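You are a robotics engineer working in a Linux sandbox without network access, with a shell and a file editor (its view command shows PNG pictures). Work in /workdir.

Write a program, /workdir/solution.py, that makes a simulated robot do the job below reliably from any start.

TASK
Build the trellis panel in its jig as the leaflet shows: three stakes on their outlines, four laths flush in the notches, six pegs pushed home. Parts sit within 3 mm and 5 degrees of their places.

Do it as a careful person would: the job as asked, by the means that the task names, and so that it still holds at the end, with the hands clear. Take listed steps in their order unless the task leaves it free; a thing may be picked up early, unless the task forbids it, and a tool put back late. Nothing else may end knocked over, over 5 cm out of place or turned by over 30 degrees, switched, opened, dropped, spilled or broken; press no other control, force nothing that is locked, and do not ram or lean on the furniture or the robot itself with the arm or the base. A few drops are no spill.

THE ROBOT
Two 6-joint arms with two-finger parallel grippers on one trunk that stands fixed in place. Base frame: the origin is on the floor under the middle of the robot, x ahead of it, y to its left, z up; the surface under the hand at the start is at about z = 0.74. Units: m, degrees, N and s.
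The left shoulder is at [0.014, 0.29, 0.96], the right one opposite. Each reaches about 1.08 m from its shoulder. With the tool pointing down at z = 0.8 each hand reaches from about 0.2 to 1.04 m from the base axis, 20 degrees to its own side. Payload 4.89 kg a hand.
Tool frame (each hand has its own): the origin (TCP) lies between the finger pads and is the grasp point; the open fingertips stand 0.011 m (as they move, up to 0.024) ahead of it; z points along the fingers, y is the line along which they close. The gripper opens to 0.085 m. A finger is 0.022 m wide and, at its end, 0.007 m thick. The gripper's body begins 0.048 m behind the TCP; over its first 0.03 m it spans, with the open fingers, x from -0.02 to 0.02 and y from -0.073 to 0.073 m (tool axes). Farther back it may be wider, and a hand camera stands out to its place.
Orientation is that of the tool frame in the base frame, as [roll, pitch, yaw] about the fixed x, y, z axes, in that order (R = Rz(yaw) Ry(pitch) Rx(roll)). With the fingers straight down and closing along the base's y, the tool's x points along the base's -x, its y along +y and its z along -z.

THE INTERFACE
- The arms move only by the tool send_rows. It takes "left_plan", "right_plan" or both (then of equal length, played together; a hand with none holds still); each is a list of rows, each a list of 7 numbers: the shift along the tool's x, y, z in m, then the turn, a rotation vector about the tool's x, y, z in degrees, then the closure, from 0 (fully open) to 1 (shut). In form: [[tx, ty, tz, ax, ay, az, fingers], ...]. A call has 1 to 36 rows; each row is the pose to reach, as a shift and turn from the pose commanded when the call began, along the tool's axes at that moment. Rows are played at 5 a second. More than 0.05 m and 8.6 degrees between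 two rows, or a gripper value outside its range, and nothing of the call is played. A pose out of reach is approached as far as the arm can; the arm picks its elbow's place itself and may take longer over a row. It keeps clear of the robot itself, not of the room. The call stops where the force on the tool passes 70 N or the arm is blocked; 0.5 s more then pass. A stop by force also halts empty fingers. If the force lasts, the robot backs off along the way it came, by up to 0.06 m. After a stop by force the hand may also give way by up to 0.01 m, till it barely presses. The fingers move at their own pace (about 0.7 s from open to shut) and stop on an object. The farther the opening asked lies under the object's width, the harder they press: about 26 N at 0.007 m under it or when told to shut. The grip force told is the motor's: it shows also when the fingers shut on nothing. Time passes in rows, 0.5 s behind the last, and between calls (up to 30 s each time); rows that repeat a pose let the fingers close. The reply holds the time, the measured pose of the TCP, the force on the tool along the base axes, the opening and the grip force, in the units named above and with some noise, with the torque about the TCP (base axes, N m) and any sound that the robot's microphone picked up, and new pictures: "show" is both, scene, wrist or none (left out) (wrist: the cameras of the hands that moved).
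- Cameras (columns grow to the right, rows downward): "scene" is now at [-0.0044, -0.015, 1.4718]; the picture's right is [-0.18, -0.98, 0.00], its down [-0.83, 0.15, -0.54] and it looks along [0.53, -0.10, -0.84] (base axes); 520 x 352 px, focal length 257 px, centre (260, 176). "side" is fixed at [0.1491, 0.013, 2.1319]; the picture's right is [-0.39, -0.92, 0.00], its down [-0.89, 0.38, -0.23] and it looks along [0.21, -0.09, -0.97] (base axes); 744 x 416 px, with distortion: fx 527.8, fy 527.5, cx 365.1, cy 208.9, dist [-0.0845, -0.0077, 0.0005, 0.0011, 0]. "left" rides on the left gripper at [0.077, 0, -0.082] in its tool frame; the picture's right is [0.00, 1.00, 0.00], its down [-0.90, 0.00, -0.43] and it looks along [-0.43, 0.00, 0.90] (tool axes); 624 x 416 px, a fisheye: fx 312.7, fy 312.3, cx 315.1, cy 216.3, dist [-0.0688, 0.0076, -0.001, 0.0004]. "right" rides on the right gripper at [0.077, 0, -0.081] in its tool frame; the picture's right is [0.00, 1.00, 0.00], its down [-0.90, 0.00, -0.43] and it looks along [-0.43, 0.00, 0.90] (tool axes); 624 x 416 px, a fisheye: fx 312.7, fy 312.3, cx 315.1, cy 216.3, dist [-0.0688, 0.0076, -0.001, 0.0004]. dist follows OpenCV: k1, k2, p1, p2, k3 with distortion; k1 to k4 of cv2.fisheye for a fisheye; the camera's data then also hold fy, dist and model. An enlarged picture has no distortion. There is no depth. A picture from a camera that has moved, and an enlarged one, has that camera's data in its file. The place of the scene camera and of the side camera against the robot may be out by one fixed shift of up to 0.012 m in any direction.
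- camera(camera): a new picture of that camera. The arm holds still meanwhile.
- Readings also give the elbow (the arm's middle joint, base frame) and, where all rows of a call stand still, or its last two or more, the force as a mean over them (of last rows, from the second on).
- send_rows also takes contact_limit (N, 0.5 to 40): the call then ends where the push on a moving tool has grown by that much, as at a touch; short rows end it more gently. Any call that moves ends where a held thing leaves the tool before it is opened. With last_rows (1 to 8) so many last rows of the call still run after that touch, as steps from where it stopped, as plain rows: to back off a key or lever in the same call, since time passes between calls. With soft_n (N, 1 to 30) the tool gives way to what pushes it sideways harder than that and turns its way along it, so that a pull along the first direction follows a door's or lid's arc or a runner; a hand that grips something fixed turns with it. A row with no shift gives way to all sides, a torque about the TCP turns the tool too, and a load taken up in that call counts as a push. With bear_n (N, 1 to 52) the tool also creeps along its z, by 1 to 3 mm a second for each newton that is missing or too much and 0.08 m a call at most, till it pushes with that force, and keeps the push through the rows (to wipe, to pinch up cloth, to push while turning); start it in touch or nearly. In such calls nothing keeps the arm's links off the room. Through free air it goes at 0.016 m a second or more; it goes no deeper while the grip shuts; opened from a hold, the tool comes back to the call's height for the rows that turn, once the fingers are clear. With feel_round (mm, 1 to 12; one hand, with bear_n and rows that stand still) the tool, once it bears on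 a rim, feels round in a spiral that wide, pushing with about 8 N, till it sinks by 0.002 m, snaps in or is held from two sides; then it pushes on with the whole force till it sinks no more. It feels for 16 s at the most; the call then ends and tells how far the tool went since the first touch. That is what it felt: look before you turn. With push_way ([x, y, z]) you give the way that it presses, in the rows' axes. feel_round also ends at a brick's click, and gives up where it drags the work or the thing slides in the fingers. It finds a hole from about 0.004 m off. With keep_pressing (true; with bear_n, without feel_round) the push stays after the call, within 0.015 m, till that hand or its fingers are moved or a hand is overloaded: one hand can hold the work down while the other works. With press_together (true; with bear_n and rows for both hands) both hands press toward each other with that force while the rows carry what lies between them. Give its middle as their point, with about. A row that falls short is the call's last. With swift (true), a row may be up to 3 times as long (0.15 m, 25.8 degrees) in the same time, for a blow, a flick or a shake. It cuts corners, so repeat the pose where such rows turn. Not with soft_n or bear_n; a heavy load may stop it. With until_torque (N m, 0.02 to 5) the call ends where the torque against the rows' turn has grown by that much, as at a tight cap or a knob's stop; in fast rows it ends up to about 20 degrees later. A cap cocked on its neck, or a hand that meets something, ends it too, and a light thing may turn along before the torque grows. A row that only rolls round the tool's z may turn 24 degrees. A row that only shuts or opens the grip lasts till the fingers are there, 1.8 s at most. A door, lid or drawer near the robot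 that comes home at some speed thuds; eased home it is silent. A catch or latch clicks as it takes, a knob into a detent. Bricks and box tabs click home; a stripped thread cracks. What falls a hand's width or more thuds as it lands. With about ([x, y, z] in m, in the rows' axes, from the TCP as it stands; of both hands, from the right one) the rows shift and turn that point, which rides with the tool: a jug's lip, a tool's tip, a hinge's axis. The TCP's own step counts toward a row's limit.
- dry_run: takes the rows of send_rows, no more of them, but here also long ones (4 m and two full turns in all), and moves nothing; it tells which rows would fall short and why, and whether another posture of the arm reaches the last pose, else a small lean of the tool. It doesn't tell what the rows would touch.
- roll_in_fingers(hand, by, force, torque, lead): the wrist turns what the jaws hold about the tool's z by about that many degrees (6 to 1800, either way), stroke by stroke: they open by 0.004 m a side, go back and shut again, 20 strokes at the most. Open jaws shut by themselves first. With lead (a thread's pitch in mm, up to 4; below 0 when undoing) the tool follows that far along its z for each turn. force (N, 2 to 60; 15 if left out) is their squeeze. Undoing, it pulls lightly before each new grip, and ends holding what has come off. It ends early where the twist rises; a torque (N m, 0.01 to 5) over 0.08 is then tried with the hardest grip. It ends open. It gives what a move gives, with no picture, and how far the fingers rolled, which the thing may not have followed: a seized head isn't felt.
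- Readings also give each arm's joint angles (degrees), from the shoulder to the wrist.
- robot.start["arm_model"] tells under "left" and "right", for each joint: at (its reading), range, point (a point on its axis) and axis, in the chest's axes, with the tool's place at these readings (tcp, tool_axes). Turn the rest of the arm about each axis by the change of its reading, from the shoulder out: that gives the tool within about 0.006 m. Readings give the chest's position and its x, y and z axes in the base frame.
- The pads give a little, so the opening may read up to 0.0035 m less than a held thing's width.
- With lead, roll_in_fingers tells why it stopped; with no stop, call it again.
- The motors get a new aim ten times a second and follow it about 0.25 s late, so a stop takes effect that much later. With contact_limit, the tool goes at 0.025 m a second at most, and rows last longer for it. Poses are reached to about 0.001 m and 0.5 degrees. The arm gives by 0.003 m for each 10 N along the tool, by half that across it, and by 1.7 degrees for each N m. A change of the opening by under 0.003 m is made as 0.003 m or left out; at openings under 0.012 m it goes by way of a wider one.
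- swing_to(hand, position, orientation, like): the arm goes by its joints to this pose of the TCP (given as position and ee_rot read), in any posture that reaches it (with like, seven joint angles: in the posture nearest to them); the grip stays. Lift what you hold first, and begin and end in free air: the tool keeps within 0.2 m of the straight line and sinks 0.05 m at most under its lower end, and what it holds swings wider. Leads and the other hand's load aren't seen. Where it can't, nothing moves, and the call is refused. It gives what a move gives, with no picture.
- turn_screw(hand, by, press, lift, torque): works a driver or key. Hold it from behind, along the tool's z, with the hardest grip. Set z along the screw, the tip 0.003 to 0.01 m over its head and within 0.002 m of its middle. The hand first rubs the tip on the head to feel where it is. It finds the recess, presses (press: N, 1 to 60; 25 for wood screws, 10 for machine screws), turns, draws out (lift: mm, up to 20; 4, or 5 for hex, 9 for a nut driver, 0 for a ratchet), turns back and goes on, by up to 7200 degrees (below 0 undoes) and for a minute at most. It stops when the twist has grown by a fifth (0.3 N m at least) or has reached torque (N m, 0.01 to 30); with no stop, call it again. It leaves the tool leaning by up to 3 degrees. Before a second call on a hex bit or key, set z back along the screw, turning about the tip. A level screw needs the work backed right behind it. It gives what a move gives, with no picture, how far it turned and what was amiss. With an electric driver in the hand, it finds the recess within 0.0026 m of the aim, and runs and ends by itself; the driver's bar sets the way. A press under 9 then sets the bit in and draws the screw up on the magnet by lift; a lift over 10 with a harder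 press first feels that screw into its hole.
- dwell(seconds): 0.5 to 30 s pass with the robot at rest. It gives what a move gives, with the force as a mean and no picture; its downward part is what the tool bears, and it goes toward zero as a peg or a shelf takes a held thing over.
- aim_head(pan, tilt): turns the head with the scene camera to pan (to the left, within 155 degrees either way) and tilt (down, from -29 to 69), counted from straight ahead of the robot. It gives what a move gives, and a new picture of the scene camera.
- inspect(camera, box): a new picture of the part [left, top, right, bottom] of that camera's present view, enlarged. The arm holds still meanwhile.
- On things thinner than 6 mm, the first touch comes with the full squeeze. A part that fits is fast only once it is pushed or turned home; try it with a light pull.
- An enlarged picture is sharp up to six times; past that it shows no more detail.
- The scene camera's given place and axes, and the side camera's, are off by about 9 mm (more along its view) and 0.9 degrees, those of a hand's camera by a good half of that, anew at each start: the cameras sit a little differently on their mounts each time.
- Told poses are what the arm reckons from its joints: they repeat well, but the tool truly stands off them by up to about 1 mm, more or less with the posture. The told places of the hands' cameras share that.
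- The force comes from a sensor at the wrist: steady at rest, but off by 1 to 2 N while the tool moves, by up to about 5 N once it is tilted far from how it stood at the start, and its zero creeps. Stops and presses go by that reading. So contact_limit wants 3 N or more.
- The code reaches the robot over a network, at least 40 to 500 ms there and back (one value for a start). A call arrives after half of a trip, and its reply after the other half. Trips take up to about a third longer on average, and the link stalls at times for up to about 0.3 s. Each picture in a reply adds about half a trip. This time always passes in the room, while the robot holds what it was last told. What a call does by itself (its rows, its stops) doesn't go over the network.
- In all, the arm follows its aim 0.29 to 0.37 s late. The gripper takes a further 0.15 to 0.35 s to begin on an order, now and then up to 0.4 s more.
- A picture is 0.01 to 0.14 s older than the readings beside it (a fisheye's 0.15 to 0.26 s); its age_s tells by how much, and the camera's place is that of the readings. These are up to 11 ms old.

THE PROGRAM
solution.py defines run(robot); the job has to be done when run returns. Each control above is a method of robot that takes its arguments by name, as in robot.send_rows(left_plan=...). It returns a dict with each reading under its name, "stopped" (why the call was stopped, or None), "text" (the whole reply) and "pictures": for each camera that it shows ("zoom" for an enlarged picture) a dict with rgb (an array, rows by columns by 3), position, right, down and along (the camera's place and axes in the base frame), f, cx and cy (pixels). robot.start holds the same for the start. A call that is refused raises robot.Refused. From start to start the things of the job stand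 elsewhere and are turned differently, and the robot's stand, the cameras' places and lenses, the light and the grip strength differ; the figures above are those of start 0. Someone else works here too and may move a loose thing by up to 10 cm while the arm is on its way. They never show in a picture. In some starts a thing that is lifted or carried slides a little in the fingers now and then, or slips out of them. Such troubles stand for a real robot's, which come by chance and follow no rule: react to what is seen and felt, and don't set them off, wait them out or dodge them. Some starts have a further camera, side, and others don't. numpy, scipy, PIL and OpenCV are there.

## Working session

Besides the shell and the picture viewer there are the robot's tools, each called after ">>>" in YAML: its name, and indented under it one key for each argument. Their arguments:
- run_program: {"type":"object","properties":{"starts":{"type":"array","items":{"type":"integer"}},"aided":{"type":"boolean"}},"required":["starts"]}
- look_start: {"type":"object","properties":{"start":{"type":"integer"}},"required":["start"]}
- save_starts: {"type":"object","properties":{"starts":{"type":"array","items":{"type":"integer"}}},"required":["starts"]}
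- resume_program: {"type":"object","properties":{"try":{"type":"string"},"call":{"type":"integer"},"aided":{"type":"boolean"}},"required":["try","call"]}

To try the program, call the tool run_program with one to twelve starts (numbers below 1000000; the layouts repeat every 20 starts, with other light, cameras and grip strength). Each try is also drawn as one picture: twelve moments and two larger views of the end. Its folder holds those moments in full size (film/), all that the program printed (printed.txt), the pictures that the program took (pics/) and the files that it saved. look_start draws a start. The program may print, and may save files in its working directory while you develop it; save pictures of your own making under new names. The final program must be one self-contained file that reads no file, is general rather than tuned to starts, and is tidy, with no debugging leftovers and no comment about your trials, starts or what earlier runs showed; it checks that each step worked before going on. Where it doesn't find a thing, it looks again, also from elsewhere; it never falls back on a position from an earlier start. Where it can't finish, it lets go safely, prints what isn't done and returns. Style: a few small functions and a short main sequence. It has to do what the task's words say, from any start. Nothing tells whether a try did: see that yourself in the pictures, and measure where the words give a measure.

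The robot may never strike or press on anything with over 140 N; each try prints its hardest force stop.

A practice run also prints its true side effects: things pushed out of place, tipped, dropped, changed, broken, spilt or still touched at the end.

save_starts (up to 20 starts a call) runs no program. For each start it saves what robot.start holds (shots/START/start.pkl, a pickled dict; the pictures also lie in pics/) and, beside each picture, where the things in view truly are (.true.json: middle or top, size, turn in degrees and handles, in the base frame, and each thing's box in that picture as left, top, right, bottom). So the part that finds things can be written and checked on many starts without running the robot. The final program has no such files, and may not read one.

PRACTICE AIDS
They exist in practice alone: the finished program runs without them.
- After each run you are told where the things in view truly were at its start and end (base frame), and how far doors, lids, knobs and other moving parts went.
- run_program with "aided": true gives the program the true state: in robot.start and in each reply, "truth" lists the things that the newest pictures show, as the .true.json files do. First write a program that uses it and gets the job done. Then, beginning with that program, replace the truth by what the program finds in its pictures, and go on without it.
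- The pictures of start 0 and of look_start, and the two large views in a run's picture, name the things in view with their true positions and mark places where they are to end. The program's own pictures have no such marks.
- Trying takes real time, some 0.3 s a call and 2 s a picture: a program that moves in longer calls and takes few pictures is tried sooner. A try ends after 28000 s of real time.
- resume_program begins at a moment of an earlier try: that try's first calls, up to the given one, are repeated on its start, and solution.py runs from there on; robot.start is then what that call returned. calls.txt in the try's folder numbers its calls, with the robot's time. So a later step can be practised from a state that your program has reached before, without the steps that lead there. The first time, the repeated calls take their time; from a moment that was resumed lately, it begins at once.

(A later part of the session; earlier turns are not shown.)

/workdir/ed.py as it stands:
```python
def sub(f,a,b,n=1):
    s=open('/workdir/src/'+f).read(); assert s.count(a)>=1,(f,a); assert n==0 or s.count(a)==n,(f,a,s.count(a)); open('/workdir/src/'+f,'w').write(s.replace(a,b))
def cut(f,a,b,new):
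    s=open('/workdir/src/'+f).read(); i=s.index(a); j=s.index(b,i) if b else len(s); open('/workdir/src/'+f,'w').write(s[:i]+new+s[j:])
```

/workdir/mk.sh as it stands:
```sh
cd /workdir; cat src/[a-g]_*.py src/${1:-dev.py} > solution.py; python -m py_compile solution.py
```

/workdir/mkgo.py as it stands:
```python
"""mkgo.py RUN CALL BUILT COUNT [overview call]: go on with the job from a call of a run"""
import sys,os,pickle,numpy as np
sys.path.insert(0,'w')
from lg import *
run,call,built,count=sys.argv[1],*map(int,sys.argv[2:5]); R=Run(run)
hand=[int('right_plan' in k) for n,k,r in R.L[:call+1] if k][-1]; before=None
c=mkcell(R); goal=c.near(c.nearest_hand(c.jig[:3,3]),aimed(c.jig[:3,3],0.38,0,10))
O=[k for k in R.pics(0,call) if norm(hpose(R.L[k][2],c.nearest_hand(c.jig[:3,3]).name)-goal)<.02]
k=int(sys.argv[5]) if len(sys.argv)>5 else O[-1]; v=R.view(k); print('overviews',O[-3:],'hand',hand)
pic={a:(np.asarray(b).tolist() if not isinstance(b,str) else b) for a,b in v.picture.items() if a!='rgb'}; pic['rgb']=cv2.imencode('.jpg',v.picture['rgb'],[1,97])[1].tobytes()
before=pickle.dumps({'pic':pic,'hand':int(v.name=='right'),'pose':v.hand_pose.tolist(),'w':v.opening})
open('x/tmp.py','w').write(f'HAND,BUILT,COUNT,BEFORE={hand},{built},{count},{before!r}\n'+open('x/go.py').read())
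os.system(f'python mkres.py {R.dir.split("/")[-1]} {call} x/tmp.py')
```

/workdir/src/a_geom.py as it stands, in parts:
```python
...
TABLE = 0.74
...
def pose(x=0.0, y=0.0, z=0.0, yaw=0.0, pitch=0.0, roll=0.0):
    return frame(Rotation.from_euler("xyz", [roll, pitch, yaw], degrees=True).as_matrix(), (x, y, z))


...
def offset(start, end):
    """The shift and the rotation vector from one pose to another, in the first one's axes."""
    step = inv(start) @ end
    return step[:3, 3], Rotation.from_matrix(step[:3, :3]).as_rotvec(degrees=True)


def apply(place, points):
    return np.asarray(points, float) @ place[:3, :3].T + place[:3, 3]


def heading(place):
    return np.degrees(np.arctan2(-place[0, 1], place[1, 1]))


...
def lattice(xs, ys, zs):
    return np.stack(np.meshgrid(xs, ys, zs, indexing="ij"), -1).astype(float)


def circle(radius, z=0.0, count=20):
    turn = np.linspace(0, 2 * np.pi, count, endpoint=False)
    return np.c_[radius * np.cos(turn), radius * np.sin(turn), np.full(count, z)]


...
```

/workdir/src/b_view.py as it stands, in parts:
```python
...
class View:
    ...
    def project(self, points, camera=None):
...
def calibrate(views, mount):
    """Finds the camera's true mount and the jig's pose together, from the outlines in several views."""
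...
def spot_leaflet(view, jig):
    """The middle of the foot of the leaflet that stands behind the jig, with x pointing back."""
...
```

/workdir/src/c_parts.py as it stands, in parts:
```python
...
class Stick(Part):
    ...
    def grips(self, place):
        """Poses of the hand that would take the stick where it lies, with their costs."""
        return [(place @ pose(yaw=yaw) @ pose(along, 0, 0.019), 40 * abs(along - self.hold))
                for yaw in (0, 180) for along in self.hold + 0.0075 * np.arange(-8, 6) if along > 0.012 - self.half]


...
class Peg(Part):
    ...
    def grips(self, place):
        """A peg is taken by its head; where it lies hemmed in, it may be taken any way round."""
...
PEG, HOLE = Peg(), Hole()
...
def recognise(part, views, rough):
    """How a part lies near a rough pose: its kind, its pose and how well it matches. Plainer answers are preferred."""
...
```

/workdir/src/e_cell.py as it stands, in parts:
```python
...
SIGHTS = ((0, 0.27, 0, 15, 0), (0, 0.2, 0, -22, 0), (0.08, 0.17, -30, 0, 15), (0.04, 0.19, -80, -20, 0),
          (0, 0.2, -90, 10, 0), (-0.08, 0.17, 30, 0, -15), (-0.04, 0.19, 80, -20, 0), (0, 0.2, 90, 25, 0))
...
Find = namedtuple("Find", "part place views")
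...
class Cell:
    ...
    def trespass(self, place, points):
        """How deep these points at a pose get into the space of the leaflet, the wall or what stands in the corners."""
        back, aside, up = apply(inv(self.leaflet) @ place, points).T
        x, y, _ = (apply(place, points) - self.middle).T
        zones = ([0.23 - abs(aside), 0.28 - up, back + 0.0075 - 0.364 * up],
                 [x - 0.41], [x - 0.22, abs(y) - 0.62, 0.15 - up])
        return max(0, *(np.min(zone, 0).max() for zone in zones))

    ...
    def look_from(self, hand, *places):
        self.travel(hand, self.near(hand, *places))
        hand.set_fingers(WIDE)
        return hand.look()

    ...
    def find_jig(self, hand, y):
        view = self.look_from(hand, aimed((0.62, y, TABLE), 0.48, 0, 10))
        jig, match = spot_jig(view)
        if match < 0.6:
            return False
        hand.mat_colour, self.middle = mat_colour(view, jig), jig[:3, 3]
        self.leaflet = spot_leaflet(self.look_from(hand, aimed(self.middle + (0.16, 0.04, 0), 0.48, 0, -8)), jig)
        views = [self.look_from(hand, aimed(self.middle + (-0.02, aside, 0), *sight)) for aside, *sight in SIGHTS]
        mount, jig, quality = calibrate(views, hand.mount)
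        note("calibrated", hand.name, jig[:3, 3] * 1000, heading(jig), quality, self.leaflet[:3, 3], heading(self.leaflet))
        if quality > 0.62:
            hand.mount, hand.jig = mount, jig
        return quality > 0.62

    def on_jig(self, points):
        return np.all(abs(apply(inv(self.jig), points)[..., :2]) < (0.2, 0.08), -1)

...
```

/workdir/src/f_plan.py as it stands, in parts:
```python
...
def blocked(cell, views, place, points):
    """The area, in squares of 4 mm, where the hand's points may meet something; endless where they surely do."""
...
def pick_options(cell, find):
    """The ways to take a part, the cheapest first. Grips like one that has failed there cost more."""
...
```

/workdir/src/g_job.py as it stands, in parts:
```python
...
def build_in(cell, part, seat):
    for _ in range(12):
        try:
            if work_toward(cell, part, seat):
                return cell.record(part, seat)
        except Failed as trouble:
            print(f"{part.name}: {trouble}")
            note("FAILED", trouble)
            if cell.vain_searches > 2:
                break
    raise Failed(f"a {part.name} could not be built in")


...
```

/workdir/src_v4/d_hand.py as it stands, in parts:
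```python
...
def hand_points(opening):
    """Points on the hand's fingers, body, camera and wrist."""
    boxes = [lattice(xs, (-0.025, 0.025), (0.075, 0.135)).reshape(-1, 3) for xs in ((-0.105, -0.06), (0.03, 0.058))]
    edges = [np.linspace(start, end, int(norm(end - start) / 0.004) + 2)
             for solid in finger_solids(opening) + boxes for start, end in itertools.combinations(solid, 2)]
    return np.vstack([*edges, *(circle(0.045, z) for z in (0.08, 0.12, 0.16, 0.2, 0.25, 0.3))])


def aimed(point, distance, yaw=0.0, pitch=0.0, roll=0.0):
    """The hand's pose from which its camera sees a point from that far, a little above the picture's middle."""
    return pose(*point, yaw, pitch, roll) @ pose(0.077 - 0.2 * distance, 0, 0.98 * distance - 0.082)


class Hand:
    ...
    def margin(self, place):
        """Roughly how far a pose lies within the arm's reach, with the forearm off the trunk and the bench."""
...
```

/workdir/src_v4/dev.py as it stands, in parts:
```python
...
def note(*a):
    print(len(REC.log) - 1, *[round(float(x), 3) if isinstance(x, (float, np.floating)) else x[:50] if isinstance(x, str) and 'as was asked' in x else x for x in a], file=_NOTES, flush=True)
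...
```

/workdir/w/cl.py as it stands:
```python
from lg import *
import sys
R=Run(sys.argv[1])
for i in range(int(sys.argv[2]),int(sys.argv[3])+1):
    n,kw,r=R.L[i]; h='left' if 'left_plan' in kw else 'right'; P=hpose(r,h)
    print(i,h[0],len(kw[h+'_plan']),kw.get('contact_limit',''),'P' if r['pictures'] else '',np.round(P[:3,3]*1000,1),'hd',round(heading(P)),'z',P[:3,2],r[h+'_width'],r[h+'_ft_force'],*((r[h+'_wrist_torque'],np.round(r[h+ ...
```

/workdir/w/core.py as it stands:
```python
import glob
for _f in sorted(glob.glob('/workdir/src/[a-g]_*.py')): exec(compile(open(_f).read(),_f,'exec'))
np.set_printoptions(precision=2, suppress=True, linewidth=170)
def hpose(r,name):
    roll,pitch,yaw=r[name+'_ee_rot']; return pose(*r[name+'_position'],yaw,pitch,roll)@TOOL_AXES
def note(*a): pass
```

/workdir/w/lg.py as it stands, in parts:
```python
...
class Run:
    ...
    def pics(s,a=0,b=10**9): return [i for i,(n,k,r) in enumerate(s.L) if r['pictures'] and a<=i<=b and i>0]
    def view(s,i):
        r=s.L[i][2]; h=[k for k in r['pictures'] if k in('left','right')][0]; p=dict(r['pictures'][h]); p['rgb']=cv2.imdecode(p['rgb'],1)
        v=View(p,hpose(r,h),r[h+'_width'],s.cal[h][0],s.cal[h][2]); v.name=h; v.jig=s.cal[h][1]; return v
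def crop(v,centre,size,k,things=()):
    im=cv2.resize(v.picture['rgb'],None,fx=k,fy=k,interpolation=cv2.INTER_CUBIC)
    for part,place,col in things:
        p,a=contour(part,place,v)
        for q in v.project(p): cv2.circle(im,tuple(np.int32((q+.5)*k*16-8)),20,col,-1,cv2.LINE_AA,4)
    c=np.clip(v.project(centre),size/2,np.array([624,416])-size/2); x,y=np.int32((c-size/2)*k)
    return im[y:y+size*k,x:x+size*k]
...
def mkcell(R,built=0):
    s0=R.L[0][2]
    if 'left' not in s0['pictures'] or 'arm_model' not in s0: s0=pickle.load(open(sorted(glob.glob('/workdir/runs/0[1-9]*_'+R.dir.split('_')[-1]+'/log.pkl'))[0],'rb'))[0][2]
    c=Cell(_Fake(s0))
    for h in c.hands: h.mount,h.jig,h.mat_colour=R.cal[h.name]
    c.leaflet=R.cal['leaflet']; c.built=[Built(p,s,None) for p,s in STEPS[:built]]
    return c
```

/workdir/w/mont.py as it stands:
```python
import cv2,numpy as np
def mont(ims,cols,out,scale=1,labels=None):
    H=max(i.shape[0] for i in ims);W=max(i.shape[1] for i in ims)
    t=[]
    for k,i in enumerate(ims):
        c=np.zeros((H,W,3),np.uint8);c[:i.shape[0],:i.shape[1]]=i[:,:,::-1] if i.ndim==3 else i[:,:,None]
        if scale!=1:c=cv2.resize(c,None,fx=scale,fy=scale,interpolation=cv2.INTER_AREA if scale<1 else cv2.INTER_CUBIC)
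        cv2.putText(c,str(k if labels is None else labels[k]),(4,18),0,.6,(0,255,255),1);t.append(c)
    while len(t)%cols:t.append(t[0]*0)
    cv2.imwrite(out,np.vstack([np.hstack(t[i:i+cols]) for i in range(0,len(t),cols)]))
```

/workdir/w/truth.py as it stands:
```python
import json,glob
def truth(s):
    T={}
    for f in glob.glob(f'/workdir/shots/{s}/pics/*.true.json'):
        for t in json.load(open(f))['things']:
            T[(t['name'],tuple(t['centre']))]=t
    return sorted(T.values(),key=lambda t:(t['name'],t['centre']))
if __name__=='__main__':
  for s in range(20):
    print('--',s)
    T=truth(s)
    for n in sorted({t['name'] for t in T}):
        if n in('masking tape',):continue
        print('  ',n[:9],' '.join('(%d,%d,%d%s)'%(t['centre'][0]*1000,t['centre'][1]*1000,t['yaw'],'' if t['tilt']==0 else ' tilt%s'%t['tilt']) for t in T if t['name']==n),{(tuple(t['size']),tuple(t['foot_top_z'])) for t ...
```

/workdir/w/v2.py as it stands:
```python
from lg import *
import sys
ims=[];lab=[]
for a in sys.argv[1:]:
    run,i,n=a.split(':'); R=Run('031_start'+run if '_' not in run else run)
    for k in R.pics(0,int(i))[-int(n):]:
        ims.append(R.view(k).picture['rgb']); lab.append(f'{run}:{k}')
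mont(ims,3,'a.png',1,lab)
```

>>> resume_program:
  try: "031_start54"
  call: 1132

```text
start 54: the program ran to its end; ended at 4610 s after 704 calls; force stops 0; side effects: none; picture: runs/033_start54/film.png
truly, at the start (base frame, m): notched stake middle [0.431, 0.097, 0.748], turned -90.0 degrees; notched stake middle [0.475, 0.014, 0.748], turned -91.0 degrees; notched stake middle [0.518, 0.044, 0.748], turned -91.0 degrees; drilled lath middle [0.59, 0.519, 0.748], turned -169.0 degrees; long lath middle [0.659, 0.257, 0.748], turned -1.0 degrees; long lath middle [0.54, 0.397, 0.748], turned 169.0 degrees; drilled lath middle [0.588, 0.319, 0.748], turned -16.0 degrees; wooden peg middle [0.495, -0.349, 0.754], turned -115.0 degrees; wooden peg middle [0.429, -0.298, 0.754], turned 148.0 degrees; wooden peg middle [0.835, -0.332, 0.754], turned -164.0 degrees; wooden peg middle [0.438, -0.212, 0.754], turned 177.0 degrees; wooden peg middle [0.404, -0.236, 0.754], turned -133.0 degrees; wooden peg middle [0.481, -0.314, 0.754], turned -64.0 degrees; peg holder middle [0.615, -0.29, 0.751], turned -90.0 degrees; leaflet middle [0.894, 0.082, 0.873], turned -85.0 degrees; masking tape middle [0.97, 0.46, 0.752], turned -90.0 degrees
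truly, at the end (base frame, m): notched stake middle [0.588, 0.01, 0.76], turned -90.0 degrees; notched stake middle [0.648, 0.01, 0.76], turned -90.0 degrees; notched stake middle [0.708, 0.01, 0.76], turned -90.0 degrees; drilled lath middle [0.648, 0.085, 0.76], turned -180.0 degrees; long lath middle [0.648, -0.066, 0.76], turned 0.0 degrees; long lath middle [0.648, 0.009, 0.76], turned 180.0 degrees; drilled lath middle [0.647, -0.14, 0.76], turned 0.0 degrees; wooden peg middle [0.781, 0.061, 0.747], turned 80.0 degrees; wooden peg middle [0.648, 0.084, 0.767], turned -45.0 degrees; wooden peg middle [0.587, -0.14, 0.767], turned -165.0 degrees; wooden peg middle [0.707, -0.14, 0.767], turned 166.0 degrees; wooden peg middle [0.708, 0.085, 0.767], turned -141.0 degrees; wooden peg middle [0.647, -0.141, 0.767], turned 45.0 degrees; grooved post middle [0.458, 0.885, 0.811], turned 0.0 degrees; grooved post middle [0.532, 0.885, 0.811], turned 90.0 degrees
peg: neither hand gets at the part
peg: neither hand gets at the part
peg: neither hand gets at the part
peg: neither hand gets at the part
peg: neither hand gets at the part
peg: neither hand gets at the part
peg: neither hand gets at the part
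peg: neither hand gets at the part
peg: neither hand gets at the part
peg: neither hand gets at the part
peg: neither hand gets at the part
peg: neither hand gets at the part
STOP a peg could not be built in
```

```bash
cd /workdir; cut -c1-150 runs/033_start54/notes.txt
```

```text
12 examined peg [561.5  -51.38 754.  ] [571.54 -48.01 763.66] -103.038 [-1.   -0.01  0.03] 0 0.291
25 examined peg [556.57   0.92 754.  ] [569.24 -10.67 766.16] 172.648 [-0.57  0.18  0.8 ] 0 0.203
32 examined peg [561.07 -74.08 754.  ] [572.67 -85.76 767.15] 174.2 [-0.56  0.14  0.81] 0 0.342
45 examined peg [786.56  52.07 754.  ] [788.48  60.26 746.55] -9.431 [-1.   -0.    0.02] 0 0.91
51 examined peg [741.56   2.57 754.  ] [718.35  -5.09 764.48] -1.891 [-0.99 -0.   -0.12] 0 0.205
60 examined peg [740.37 -59.43 754.  ] [722.48 -82.93 761.05] 1.214 [-0. -0.  1.] 0 0.235
67 examined peg [740.37  15.57 754.  ] [718.74  23.39 765.11] 1.397 [-1.    0.   -0.04] 0 0.282
69 plans
69 FAILED neither hand gets at the part
79 examined peg [780.56  59.41 754.  ] [788.37  60.24 746.52] -9.071 [-1.    0.    0.01] 0 0.885
86 examined peg [563.06 -51.59 754.  ] [572.88 -43.81 761.59] -175.406 [-0.69 -0.1   0.72] 0 0.152
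99 examined peg [556.87   1.14 754.  ] [571.89 -21.3  759.74] -98.053 [-0.98  0.01 -0.22] 0 0.221
111 examined peg [739.79   1.86 754.  ] [718.5   -4.92 764.45] -1.563 [-0.99  0.   -0.13] 0 0.218
120 examined peg [739.95 -60.15 754.  ] [741.46 -62.15 761.03] -0.96 [0. 0. 1.] 0 0.119
127 examined peg [739.95  14.85 754.  ] [718.44  23.49 763.73] 2.032 [-0.99  0.   -0.14] 0 0.244
129 plans
129 FAILED neither hand gets at the part
139 examined peg [780.16  59.45 754.  ] [788.24  60.15 746.63] -9.524 [-1.    0.    0.01] 0 0.936
146 examined peg [562.66 -51.55 754.  ] [576.4  -40.52 757.1 ] -177.113 [-0.64 -0.07  0.77] 0 0.303
159 examined peg [556.23   2.2  754.  ] [571.32 -21.49 762.71] -100.742 [-1.    0.   -0.02] 0 0.152
167 examined peg [561.55  18.62 754.  ] [569.41  30.86 768.18] -177.818 [-0.51 -0.05  0.86] 0 0.286
177 examined peg [741.93   2.39 754.  ] [718.5   -4.89 764.19] -2.416 [-0.99 -0.   -0.12] 0 0.218
185 examined peg [739.62  15.34 754.  ] [718.45  23.34 764.43] 1.46 [-1.    0.   -0.08] 0 0.244
192 examined peg [739.62 -59.66 754.  ] [722.43 -82.32 761.1 ] 0.996 [ 0. -0.  1.] 0 0.235
195 plans
195 FAILED neither hand gets at the part
205 examined peg [780.03  59.02 754.  ] [788.39  60.07 746.54] -9.285 [-1.    0.    0.02] 0 0.91
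212 examined peg [561.03 -51.98 754.  ] [576.72 -40.54 756.54] -174.969 [-0.6  -0.12  0.79] 0 0.215
231 examined peg [741.2    1.62 754.  ] [718.42  -5.05 764.4 ] -1.891 [-1.   -0.   -0.09] 0 0.218
239 examined peg [740.09  15.4  754.  ] [718.16  26.33 763.93] 12.592 [-1.    0.01 -0.03] 0 0.179
246 examined peg [738.59 -58.1  754.  ] [722.34 -82.41 761.12] 0.677 [ 0. -0.  1.] 0 0.235
249 plans
249 FAILED neither hand gets at the part
259 examined peg [781.24  59.28 754.  ] [788.38  60.16 746.53] -9.723 [-1.    0.    0.02] 0 0.846
266 examined peg [562.24 -51.72 754.  ] [571.47 -48.06 763.85] -102.761 [-1.   -0.01 -0.01] 0 0.291
279 examined peg [556.35   1.92 754.  ] [569.96 -15.16 762.58] 178.303 [-0.63  0.04  0.78] 0 0.167
291 examined peg [739.66   1.15 754.  ] [720.82  -5.33 760.96] 0.27 [-0. -0.  1.] 0 0.167
300 examined peg [739.16 -60.52 754.  ] [722.53 -83.72 760.95] -0.459 [0. 0. 1.] 0 0.176
307 examined peg [739.16  14.48 754.  ] [718.36  22.96 764.08] -0.584 [-0.99 -0.   -0.11] 0 0.205
309 plans
309 FAILED neither hand gets at the part
319 examined peg [781.78  58.52 754.  ] [788.45  60.12 746.51] -9.808 [-1.    0.    0.01] 0 0.91
326 examined peg [562.78 -50.98 754.  ] [578.48 -44.99 759.56] -175.557 [-0.99  0.01 -0.16] 0 0.215
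333 examined peg [561.28  22.52 754.  ] [567.95  30.8  768.12] 179.95 [-0.58  0.    0.81] 0 0.247
345 examined peg [556.11   2.06 754.  ] [569.29 -13.54 766.28] 178.223 [-0.58  0.04  0.82] 0 0.205
357 examined peg [740.77   1.32 754.  ] [719.84  -5.29 761.1 ] 0.577 [ 0. -0.  1.] 0 0.167
365 examined peg [740.19  14.44 754.  ] [718.76  23.47 765.13] 1.821 [-1.    0.   -0.02] 0 0.179
372 examined peg [738.69 -59.06 754.  ] [718.78 -80.64 765.7 ] -2.912 [-0.99 -0.   -0.11] 0 0.304
375 plans
375 FAILED neither hand gets at the part
383 examined peg [783.04  59.38 754.  ] [788.2   60.07 746.75] -9.571 [-1.    0.    0.01] 0 0.846
392 examined peg [561.42 -52.18 754.  ] [578.46 -41.48 757.11] 0.751 [-0.21  0.09 -0.97] 0 0.274
399 examined peg [562.92  22.82 754.  ] [568.8   30.32 767.05] -178.217 [-0.57 -0.05  0.82] 0 0.212
411 examined peg [556.88   0.16 754.  ] [569.55 -13.71 764.2 ] 176.96 [-0.59  0.07  0.8 ] 0 0.154
418 examined peg [561.38 -74.84 754.  ] [573.2  -83.62 766.67] 170.156 [-0.55  0.24  0.8 ] 0 0.312
431 examined peg [740.26   2.26 754.  ] [718.39  -5.04 763.86] -1.408 [-0.99 -0.   -0.15] 0 0.218
439 examined peg [737.14  15.85 754.  ] [718.47  23.38 764.86] 1.165 [-1.    0.   -0.07] 0 0.179
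441 plans
441 FAILED neither hand gets at the part
452 examined peg [561.05 -52.49 754.  ] [577.28 -43.46 760.9 ] -0.301 [-0.23  0.   -0.97] 0 0.319
461 examined peg [784.91  59.03 754.  ] [788.4   60.14 746.59] -9.528 [-1.    0.    0.01] 0 0.923
471 examined peg [556.2    2.18 754.  ] [570.26  -8.58 763.14] 125.568 [-0.87  0.09  0.48] 0 0.316
483 examined peg [740.69   2.65 754.  ] [718.41  -4.87 764.01] -0.389 [-0.99  0.   -0.15] 0 0.218
491 examined peg [736.74  15.43 754.  ] [718.33  26.01 763.4 ] 10.895 [-0.99  0.01 -0.13] 0 0.154
493 plans
493 FAILED neither hand gets at the part
503 examined peg [563.08  80.07 754.  ] [576.77 102.45 764.79] 163.44 [-1.    0.01  0.02] 0 0.291
510 examined peg [561.58 -51.93 754.  ] [571.95 -34.88 762.99] 98.024 [-1.   -0.   -0.07] 0 0.165
523 examined peg [556.02   1.02 754.  ] [570.3  -16.5  762.46] 178.594 [-0.6   0.04  0.8 ] 0 0.154
535 examined peg [787.02  53.59 754.  ] [788.31  60.21 746.4 ] -9.853 [-1.    0.    0.01] 0 0.923
541 examined peg [740.52   2.59 754.  ] [720.86  -5.53 760.93] 0.07 [-0. -0.  1.] 0 0.167
549 examined peg [740.85  14.88 754.  ] [718.58  23.44 764.15] 0.999 [-0.99  0.   -0.13] 0 0.231
551 plans
551 FAILED neither hand gets at the part
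562 examined peg [562.21 -52.7  754.  ] [576.37 -40.69 757.7 ] -175.284 [-0.61 -0.11  0.78] 0 0.325
575 examined peg [556.37   0.29 754.  ] [571.67 -21.28 762.28] -100.598 [-1.    0.   -0.04] 0 0.19
587 examined peg [740.82   2.1  754.  ] [718.47  -4.78 764.43] -2.144 [-0.99 -0.   -0.13] 0 0.192
593 examined peg [785.82  53.1  754.  ] [788.58  60.11 746.38] -9.174 [-1.    0.    0.01] 0 0.897
601 examined peg [738.83  15.63 754.  ] [718.46  25.98 763.05] 10.343 [-0.99  0.01 -0.12] 0 0.244
603 plans
603 FAILED neither hand gets at the part
614 examined peg [562.35 -51.19 754.  ] [572.98 -35.26 761.3 ] 96.19 [-0.99 -0.   -0.15] 0 0.165
633 examined peg [786.07  52.91 754.  ] [788.29  60.19 746.56] -9.417 [-1.   -0.    0.02] 0 0.91
639 examined peg [741.07   1.91 754.  ] [720.12  -5.42 760.97] 0.418 [-0. -0.  1.] 0 0.139
643 plans
643 FAILED neither hand gets at the part
653 examined peg [783.02  59.12 754.  ] [788.21  60.17 746.64] -9.279 [-1.    0.    0.02] 0 0.833
660 examined peg [562.52 -51.88 754.  ] [570.04 -46.37 763.32] -173.109 [-0.76 -0.14  0.63] 0 0.231
673 examined peg [556.39   1.65 754.  ] [570.42 -15.66 763.1 ] 178.315 [-0.59  0.04  0.81] 0 0.244
680 examined peg [560.89 -74.85 754.  ] [574.15 -85.07 765.66] 171.396 [-0.54  0.22  0.82] 0 0.392
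689 examined peg [561.05  19.5  754.  ] [569.31  28.5  764.52] -170.289 [-0.59 -0.24  0.77] 0 0.228
699 examined peg [741.65   2.29 754.  ] [718.46  -4.91 764.53] -2.059 [-0.99 -0.   -0.12] 0 0.231
703 plans
703 FAILED neither hand gets at the part
704 end 4610.2
```

```bash
cd /workdir/w; cat > t23.py <<'E'
from lg import *
R=Run('033_start54'); c=mkcell(R,12); K=R.pics(0,79)[-3:]; V=[R.view(k) for k in K]; k,pl,mt=recognise(PEG,V,pose(.782,.059,.754))
print(apply(inv(c.leaflet),apply(pl,[(0,0,.007),(0,0,0),(0,0,-.021)]))*1000,heading(c.leaflet))
ims=[]
for v in V:
    for q in v.project(apply(c.leaflet,lattice([0],np.arange(-.2,.2,.004),[0]).reshape(-1,3))): cv2.circle(v.picture['rgb'],tuple(np.int32(np.round(q))),0,(255,0,0),-1)
    ims.append(crop(v,pl[:3,3],200,3))
mont(ims,3,'a.png',0.9)
E
python t23.py
```

```text
Traceback (most recent call last):
  File "/workdir/w/t23.py", line 2, in <module>
    R=Run('033_start54'); c=mkcell(R,12); K=R.pics(0,79)[-3:]; V=[R.view(k) for k in K]; k,pl,mt=recognise(PEG,V,pose(.782,.059,.754))
                            ~~~~~~^^^^^^
  File "/workdir/w/lg.py", line 32, in mkcell
    c=Cell(_Fake(s0))
  File "/workdir/src/e_cell.py", line 16, in __init__
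    self.hands = [Hand(robot, "left"), Hand(robot, "right")]
                                       ~~~~^^^^^^^^^^^^^^^^
  File "/workdir/src/d_hand.py", line 28, in __init__
    self.mount = inv(self.pose) @ told_place(robot.start["pictures"][name])
                                             ~~~~~~~~~~~~~~~~~~~~~~~^^^^^^
KeyError: 'right'
```

View /workdir/w/a.png

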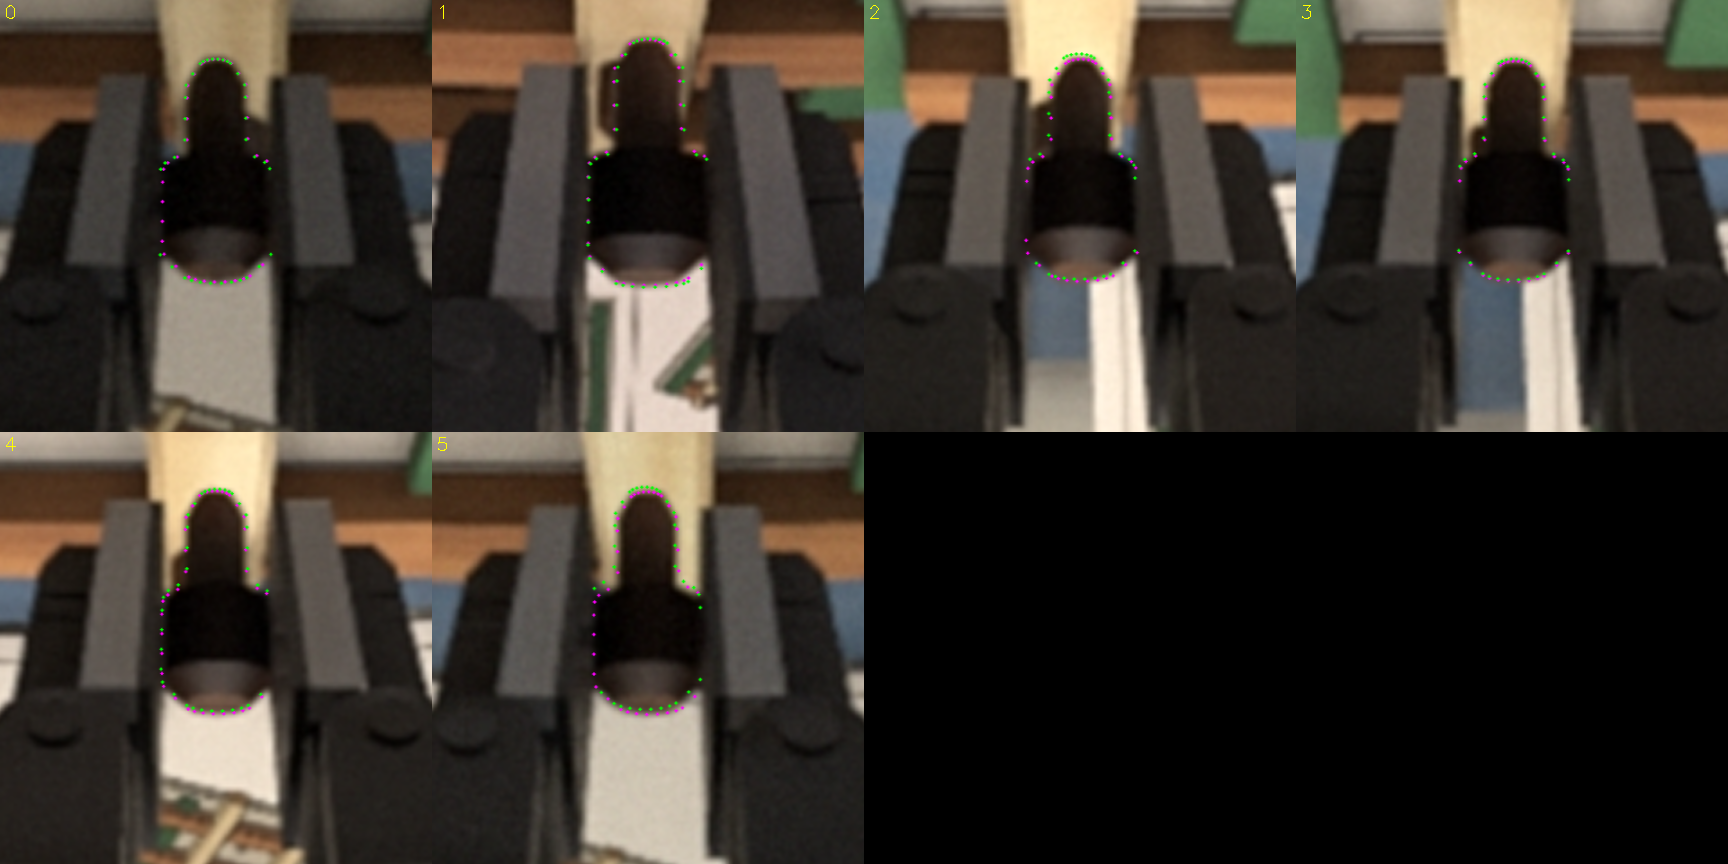

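```bash
cd /workdir/w; sed -i "s/if 'left' not in s0\['pictures'\] or/if 'left' not in s0['pictures'] or 'right' not in s0['pictures'] or/" lg.py; python t23.py
```

```text
[[  3.1  -16.86   6.59]
 [ -3.72 -15.28   6.52]
 [-24.18 -10.53   6.33]] 4.0
```

View /workdir/w/a.png

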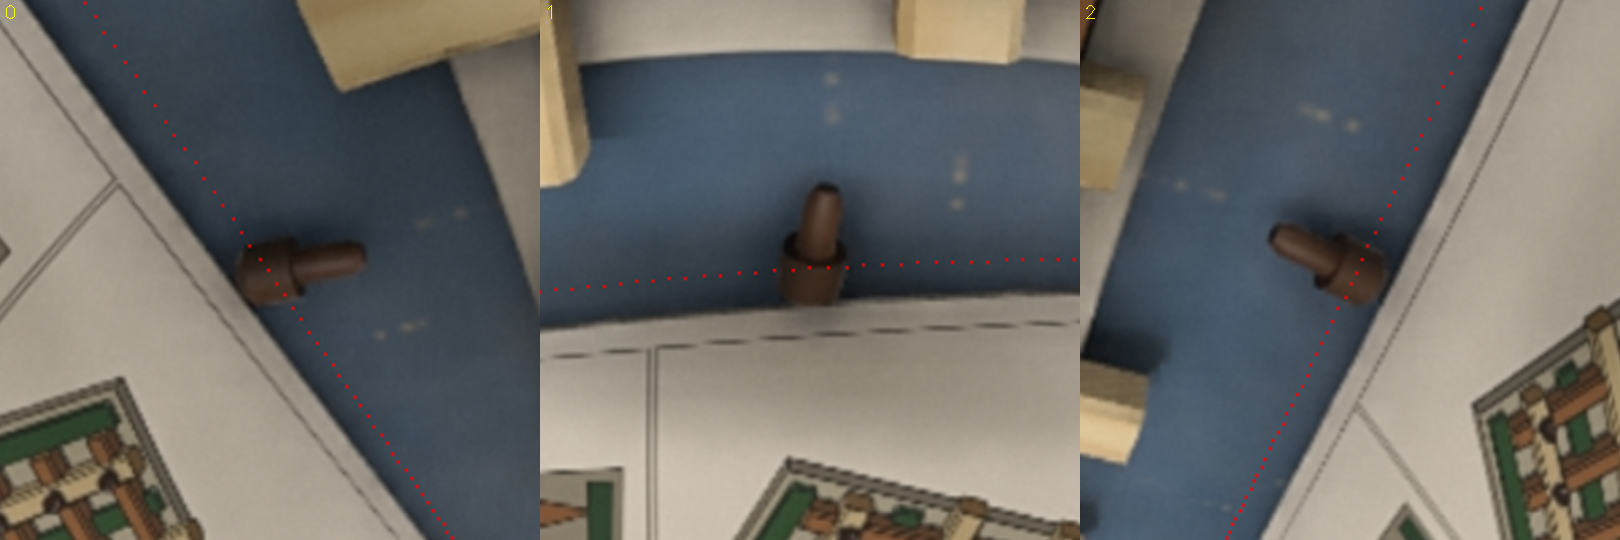

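```bash
cd /workdir/w; cat > t24.py <<'E'
from lg import *
from truth import truth
import sys
E=[]
for d in sorted(glob.glob('../runs/031_start*')):
    R=Run(d.split('/')[-1]); s=int(d.split('start')[1]); t=[t for t in truth(s%20) if t['name']=='leaflet'][0]; T=pose(*t['centre'][:2],TABLE,t['yaw']+90)
    K=R.pics(); out=[]
    for k in (K[1],K[11]):
        v=R.view(k); L=spot_leaflet(v,v.jig); out.append(np.r_[offset(T,L)[0][:2]*1000,offset(T,L)[1][2]].round(0))
    print(s,t['size'],'uncal',offset(T,R.cal['leaflet'])[0][:2]*1000,*out)
E
python t24.py
```

```text
40 [0.42, 0.193, 0.265] uncal [-102.36   -0.05] [-93.  -6.   0.] [-95.  -3.   0.]
42 [0.42, 0.193, 0.265] uncal [-97.13   1.24] [-97.  -9.   0.] [-95.   5.   0.]
49 [0.42, 0.193, 0.265] uncal [-82.97 -11.68] [-93. -11.   1.] [-94.  -6.   1.]
50 [0.42, 0.193, 0.265] uncal [-107.73   -5.53] [-95.  -3.   1.] [-98.  -1.   1.]Traceback (most recent call last):
  File "/workdir/w/t24.py", line 6, in <module>
    R=Run(d.split('/')[-1]); s=int(d.split('start')[1]); t=[t for t in truth(s%20) if t['name']=='leaflet'][0]; T=pose(*t['centre'][:2],TABLE,t['yaw']+90)
                                                           ~~~~~~~~~~~~~~~~~~~~~~~~~~~~~~~~~~~~~~~~~~~~~~~~^^^
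IndexError: list index out of range
```

```bash
cd /workdir; cat > /tmp/e.py <<'E'
from ed import *
cut('e_cell.py','        self.leaflet = spot_leaflet(self.look_from','    def on_jig','''        behind = self.look_from(hand, aimed(self.middle + (0.16, 0.04, 0), 0.48, 0, -8))
        self.leaflet = spot_leaflet(behind, jig)
        views = [self.look_from(hand, aimed(self.middle + (-0.02, aside, 0), *sight)) for aside, *sight in SIGHTS]
        mount, jig, quality = calibrate(views, hand.mount)
        if quality > 0.62:
            behind.camera = behind.hand_pose @ mount
            hand.mount, hand.jig, self.leaflet = mount, jig, spot_leaflet(behind, jig)
        note("calibrated", hand.name, jig[:3, 3] * 1000, heading(jig), quality, self.leaflet[:3, 3], heading(self.leaflet))
        return quality > 0.62

''')
sub('e_cell.py','back + 0.0075 - 0.364','back + 0.005 - 0.364')
E
PYTHONPATH=. python /tmp/e.py; cd w; cat > t25.py <<'E'
from lg import *
R0=Run('031_start54'); v=R0.view(R0.pics()[11]); L=spot_leaflet(v,v.jig); print(L[:3,3])
R0.cal['leaflet']=L; pickle.dump(R0.cal,open(R0.dir+'/cal.pkl','wb'))
R=Run('033_start54'); c=mkcell(R,12); c.leaflet=L; K=R.pics(0,79)[-3:]; V=[R.view(k) for k in K]; k,pl,mt=recognise(PEG,V,pose(.782,.059,.754))
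print(apply(inv(c.leaflet),apply(pl,[(0,0,.007),(0,0,0),(0,0,-.021)]))*1000,heading(c.leaflet))
for o in pick_options(c,Find(k,pl,V))[:5]: print(round(o.cost,1),o.hand.name,round(heading(o.grip)),o.grip[:3,2],o.opening)
E
python t25.py
```

```text
[0.8  0.08 0.74]
[[ -4.39 -22.91   6.59]
 [-11.21 -21.32   6.52]
 [-31.66 -16.57   6.33]] 4.0
```

```bash
cd /workdir/w; cat >> t25.py <<'E'
pts=hand_points(0.026)
for g,cost in k.grips(pl)[:36]:
    print(round(heading(g)),g[:3,2],cost,'blk',blocked(c,V,g,pts),'tr',round(c.trespass(g,pts)*1000,1),[round(h.margin(g),2) for h in c.hands]) if g[0,2]<.1 else 0
E
python t25.py | tail -n +5
```

```text
-9 [0. 0. 1.] 0 blk 6 tr 19.5 [np.float64(0.1), np.float64(0.04)]
-9 [0. 0. 1.] 0.44999999999999996 blk 16 tr 26.8 [np.float64(0.09), np.float64(0.03)]
-9 [0. 0. 1.] 0.44999999999999996 blk 0 tr 12.2 [np.float64(0.1), np.float64(0.04)]
-9 [-0.26  0.04  0.97] 0 blk inf tr 10.3 [np.float64(0.12), np.float64(0.08)]
-9 [-0.26  0.04  0.97] 0.44999999999999996 blk 18 tr 16.6 [np.float64(0.12), np.float64(0.08)]
-9 [-0.26  0.04  0.97] 0.44999999999999996 blk inf tr 3.9 [np.float64(0.12), np.float64(0.09)]
-9 [-0.49  0.08  0.87] 0 blk inf tr 9.3 [np.float64(0.07), np.float64(0.08)]
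-9 [-0.49  0.08  0.87] 0.44999999999999996 blk 17 tr 14.3 [np.float64(0.08), np.float64(0.08)]
-9 [-0.49  0.08  0.87] 0.44999999999999996 blk inf tr 4.3 [np.float64(0.07), np.float64(0.08)]
171 [0. 0. 1.] 0 blk 6 tr 65.3 [np.float64(-0.06), np.float64(0.04)]
171 [0. 0. 1.] 0.44999999999999996 blk 0 tr 58.0 [np.float64(-0.06), np.float64(0.04)]
171 [0. 0. 1.] 0.44999999999999996 blk 16 tr 72.6 [np.float64(-0.06), np.float64(0.03)]
171 [-0.26  0.04  0.97] 0 blk inf tr 29.5 [np.float64(-0.06), np.float64(0.08)]
171 [-0.26  0.04  0.97] 0.44999999999999996 blk inf tr 23.2 [np.float64(-0.06), np.float64(0.08)]
171 [-0.26  0.04  0.97] 0.44999999999999996 blk 18 tr 35.9 [np.float64(-0.06), np.float64(0.08)]
171 [-0.7   0.11  0.71] 0 blk inf tr 7.4 [np.float64(-0.06), np.float64(0.02)]
171 [-0.7   0.11  0.71] 0.44999999999999996 blk inf tr 4.2 [np.float64(-0.06), np.float64(0.02)]
171 [-0.7   0.11  0.71] 0.44999999999999996 blk inf tr 10.7 [np.float64(-0.06), np.float64(0.03)]
171 [-0.84  0.13  0.53] 0 blk inf tr 5.2 [np.float64(-0.07), np.float64(-0.04)]
171 [-0.84  0.13  0.53] 0.44999999999999996 blk inf tr 3.6 [np.float64(-0.07), np.float64(-0.05)]
171 [-0.84  0.13  0.53] 0.44999999999999996 blk inf tr 6.7 [np.float64(-0.07), np.float64(-0.03)]
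```

```bash
cd /workdir; sed -i 's/for _ in range(12):/for _ in range(12):/' src/g_job.py; python mkgo.py 031_start54 1132 12 1 1130; sed -i 's/    for _ in range(12):/    for _ in range(5):/' solution.py
```

```text
overviews [1011, 1074, 1130] hand 0
```

>>> resume_program:
  try: "031_start54"
  call: 1132

```text
start 54: the program ran to its end; ended at 3222 s after 312 calls; force stops 0; side effects: none; picture: runs/034_start54/film.png
truly, at the start (base frame, m): notched stake middle [0.431, 0.097, 0.748], turned -90.0 degrees; notched stake middle [0.475, 0.014, 0.748], turned -91.0 degrees; notched stake middle [0.518, 0.044, 0.748], turned -91.0 degrees; drilled lath middle [0.59, 0.519, 0.748], turned -169.0 degrees; long lath middle [0.659, 0.257, 0.748], turned -1.0 degrees; long lath middle [0.54, 0.397, 0.748], turned 169.0 degrees; drilled lath middle [0.588, 0.319, 0.748], turned -16.0 degrees; wooden peg middle [0.495, -0.349, 0.754], turned -115.0 degrees; wooden peg middle [0.429, -0.298, 0.754], turned 148.0 degrees; wooden peg middle [0.835, -0.332, 0.754], turned -164.0 degrees; wooden peg middle [0.438, -0.212, 0.754], turned 177.0 degrees; wooden peg middle [0.404, -0.236, 0.754], turned -133.0 degrees; wooden peg middle [0.481, -0.314, 0.754], turned -64.0 degrees; peg holder middle [0.615, -0.29, 0.751], turned -90.0 degrees; leaflet middle [0.894, 0.082, 0.873], turned -85.0 degrees; masking tape middle [0.97, 0.46, 0.752], turned -90.0 degrees
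truly, at the end (base frame, m): notched stake middle [0.588, 0.009, 0.76], turned -90.0 degrees; notched stake middle [0.648, 0.01, 0.76], turned -90.0 degrees; notched stake middle [0.708, 0.01, 0.76], turned -90.0 degrees; drilled lath middle [0.648, 0.084, 0.76], turned -180.0 degrees; long lath middle [0.648, -0.066, 0.76], turned 0.0 degrees; long lath middle [0.648, 0.009, 0.76], turned 180.0 degrees; drilled lath middle [0.647, -0.14, 0.76], turned 0.0 degrees; wooden peg middle [0.588, 0.084, 0.767], turned -180.0 degrees; wooden peg middle [0.648, 0.084, 0.767], turned -45.0 degrees; wooden peg middle [0.587, -0.14, 0.767], turned -165.0 degrees; wooden peg middle [0.707, -0.14, 0.767], turned 166.0 degrees; wooden peg middle [0.708, 0.085, 0.767], turned -141.0 degrees; wooden peg middle [0.648, -0.141, 0.767], turned 45.0 degrees; grooved post middle [0.458, 0.885, 0.811], turned 0.0 degrees; grooved post middle [0.532, 0.885, 0.811], turned 90.0 degrees
```

```bash
cd /workdir; grep -v "0 0\.[0-3]" runs/034_start54/notes.txt | cut -c1-130 | head -40
```

```text
8 examined peg [785.2   59.36 754.  ] [788.21  60.15 746.67] -9.176 [-1.    0.    0.01] 0 0.923
57 plans
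64 drag [-12.5  -21.65   0.  ] 40.0
77 examined peg [781.3   47.24 754.  ] [786.92  47.13 746.04] -18.297 [-1.    0.    0.01] 0 0.937
115 plans
121 drag [-12.5  -21.65   0.  ] -0.0
134 examined peg [780.03  39.3  754.  ] [784.52  39.11 746.6 ] -40.685 [-0.65 -0.09  0.75] 0 0.48
170 examined peg [778.67  48.   754.  ] [784.69  39.13 746.63] -21.481 [-1.    0.    0.02] 0 0.924
172 plans aside:5.8,left,-0,1.00,0.033
176 hover 0.978
182 grip 0.179 0.008 42.7
200 examined peg [489.34  -0.65 754.  ] [487.66  -2.03 747.23] -59.877 [-1.    0.    0.01] 0 0.988
231 examined peg [484.43   8.06 754.  ] [487.25  -1.83 746.15] -59.465 [-1.    0.    0.01] 0 0.988
245 plans aside:0.6,left,-59,1.00,0.026
249 hover 1.0
255 grip -0.322 0.014 41.9
273 examined peg [479.4 -71.3 754. ] [477.36 -70.52 747.19] 90.6 [-1.  0.  0.] 0 0.987
273 plans direct:3.8,right,91,0.53,0.026
278 hover 1.0
284 grip 0.068 0.014 43.0
289 in hand [0.62 0.45 0.04] [-1.89  0.56 -0.01] 0.842
289 hole [-0.3  -0.42 -0.01] 1.0
294 lowered [5.09 0.29 7.07]
304 pressed 8 0.049 -0.2
312 end 3221.7
```

```bash
cd /workdir/w; awk '$1>=485 && $1<=530' ../runs/031_start49/notes.txt | cut -c1-130;  python cl.py 031_start49 497 505; python v2.py 49:500:3
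```

```text
495 examined long lath [570.74 267.76 748.  ] [570.32 267.86 748.29] 179.472 [-0.  0.  1.] 0 0.912
495 plans direct:0.0,left,-1,1.00,0.032
498 hover 1.0
504 FAILED the left hand meets something above the long lath
515 examined long lath [505.54 238.36 748.  ] [506.95 240.16 748.25] -0.849 [ 0. -0.  1.] 0 0.939
515 plans direct:0.0,left,-1,1.00,0.032
518 hover 0.995
524 grip -0.026 0.02 39.0
529 in hand [ 0.12 -0.44 -1.77] [-0.    1.73  0.13] 0.964
497 l 3   [539.7 268.2 817.2] hd 0 z [0.01 0.   1.  ] 0.032 [0.8, 0.2, 0.4] 
498 l 2  P [539.7 268.2 817.2] hd 0 z [0.01 0.   1.  ] 0.032 [0.8, 0.4, -0.1] 
499 l 4   [540.  268.2 787.2] hd -1 z [-0.  0.  1.] 0.032 [-0.2, 0.3, 1.0] 
500 l 3   [540.6 268.  788.2] hd -1 z [ 0. -0.  1.] 0.032 [-0.5, 0.2, 0.7] 
501 l 3   [540.6 268.1 787.2] hd -1 z [ 0. -0.  1.] 0.032 [0.3, 0.7, 0.8] 
502 l 3   [539.5 268.2 787. ] hd -1 z [-0.  0.  1.] 0.032 [0.3, -0.5, 0.3] 
503 l 7 4.0  [540.5 268.2 779.5] hd -1 z [-0.  0.  1.] 0.032 [0.0, 0.0, 1.1] row 5 (
504 l 5   [540.  268.  819.1] hd -1 z [-0.  0.  1.] 0.032 [0.2, 0.1, -0.1] 
505 l 12   [ 420.1  619.1 1081.3] hd 0 z [-0.  0.  1.] 0.032 [0.4, -0.8, -0.4] 
```

View /workdir/w/a.png

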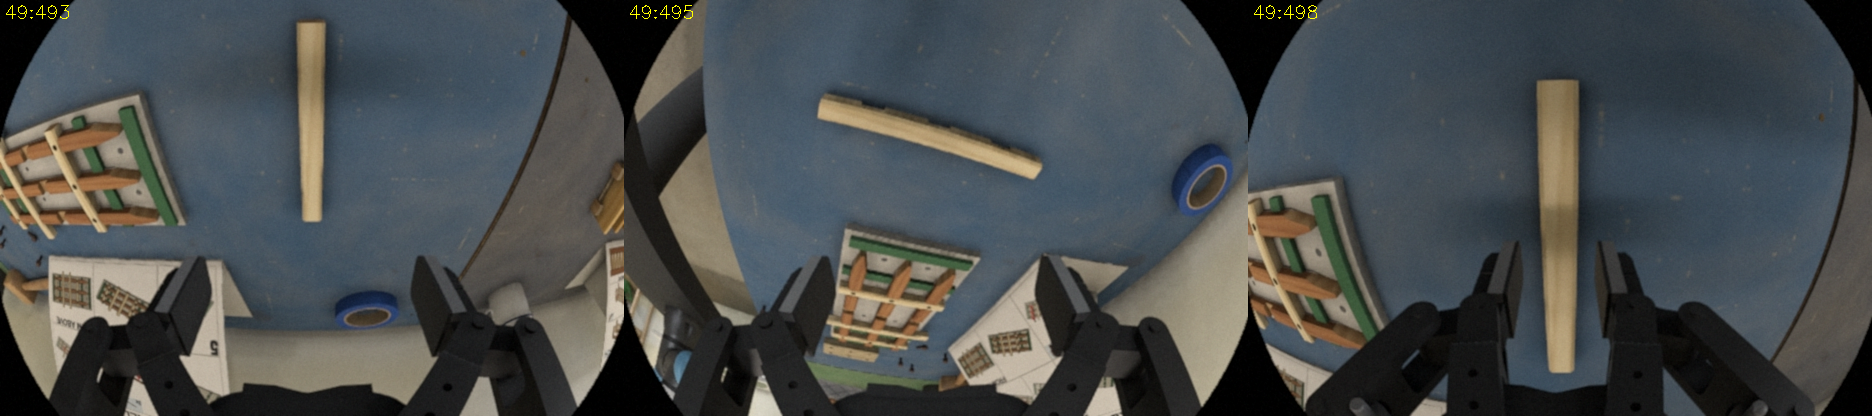

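```bash
cd /workdir; sh mk.sh dev2.py
```

```text
(no output)
```

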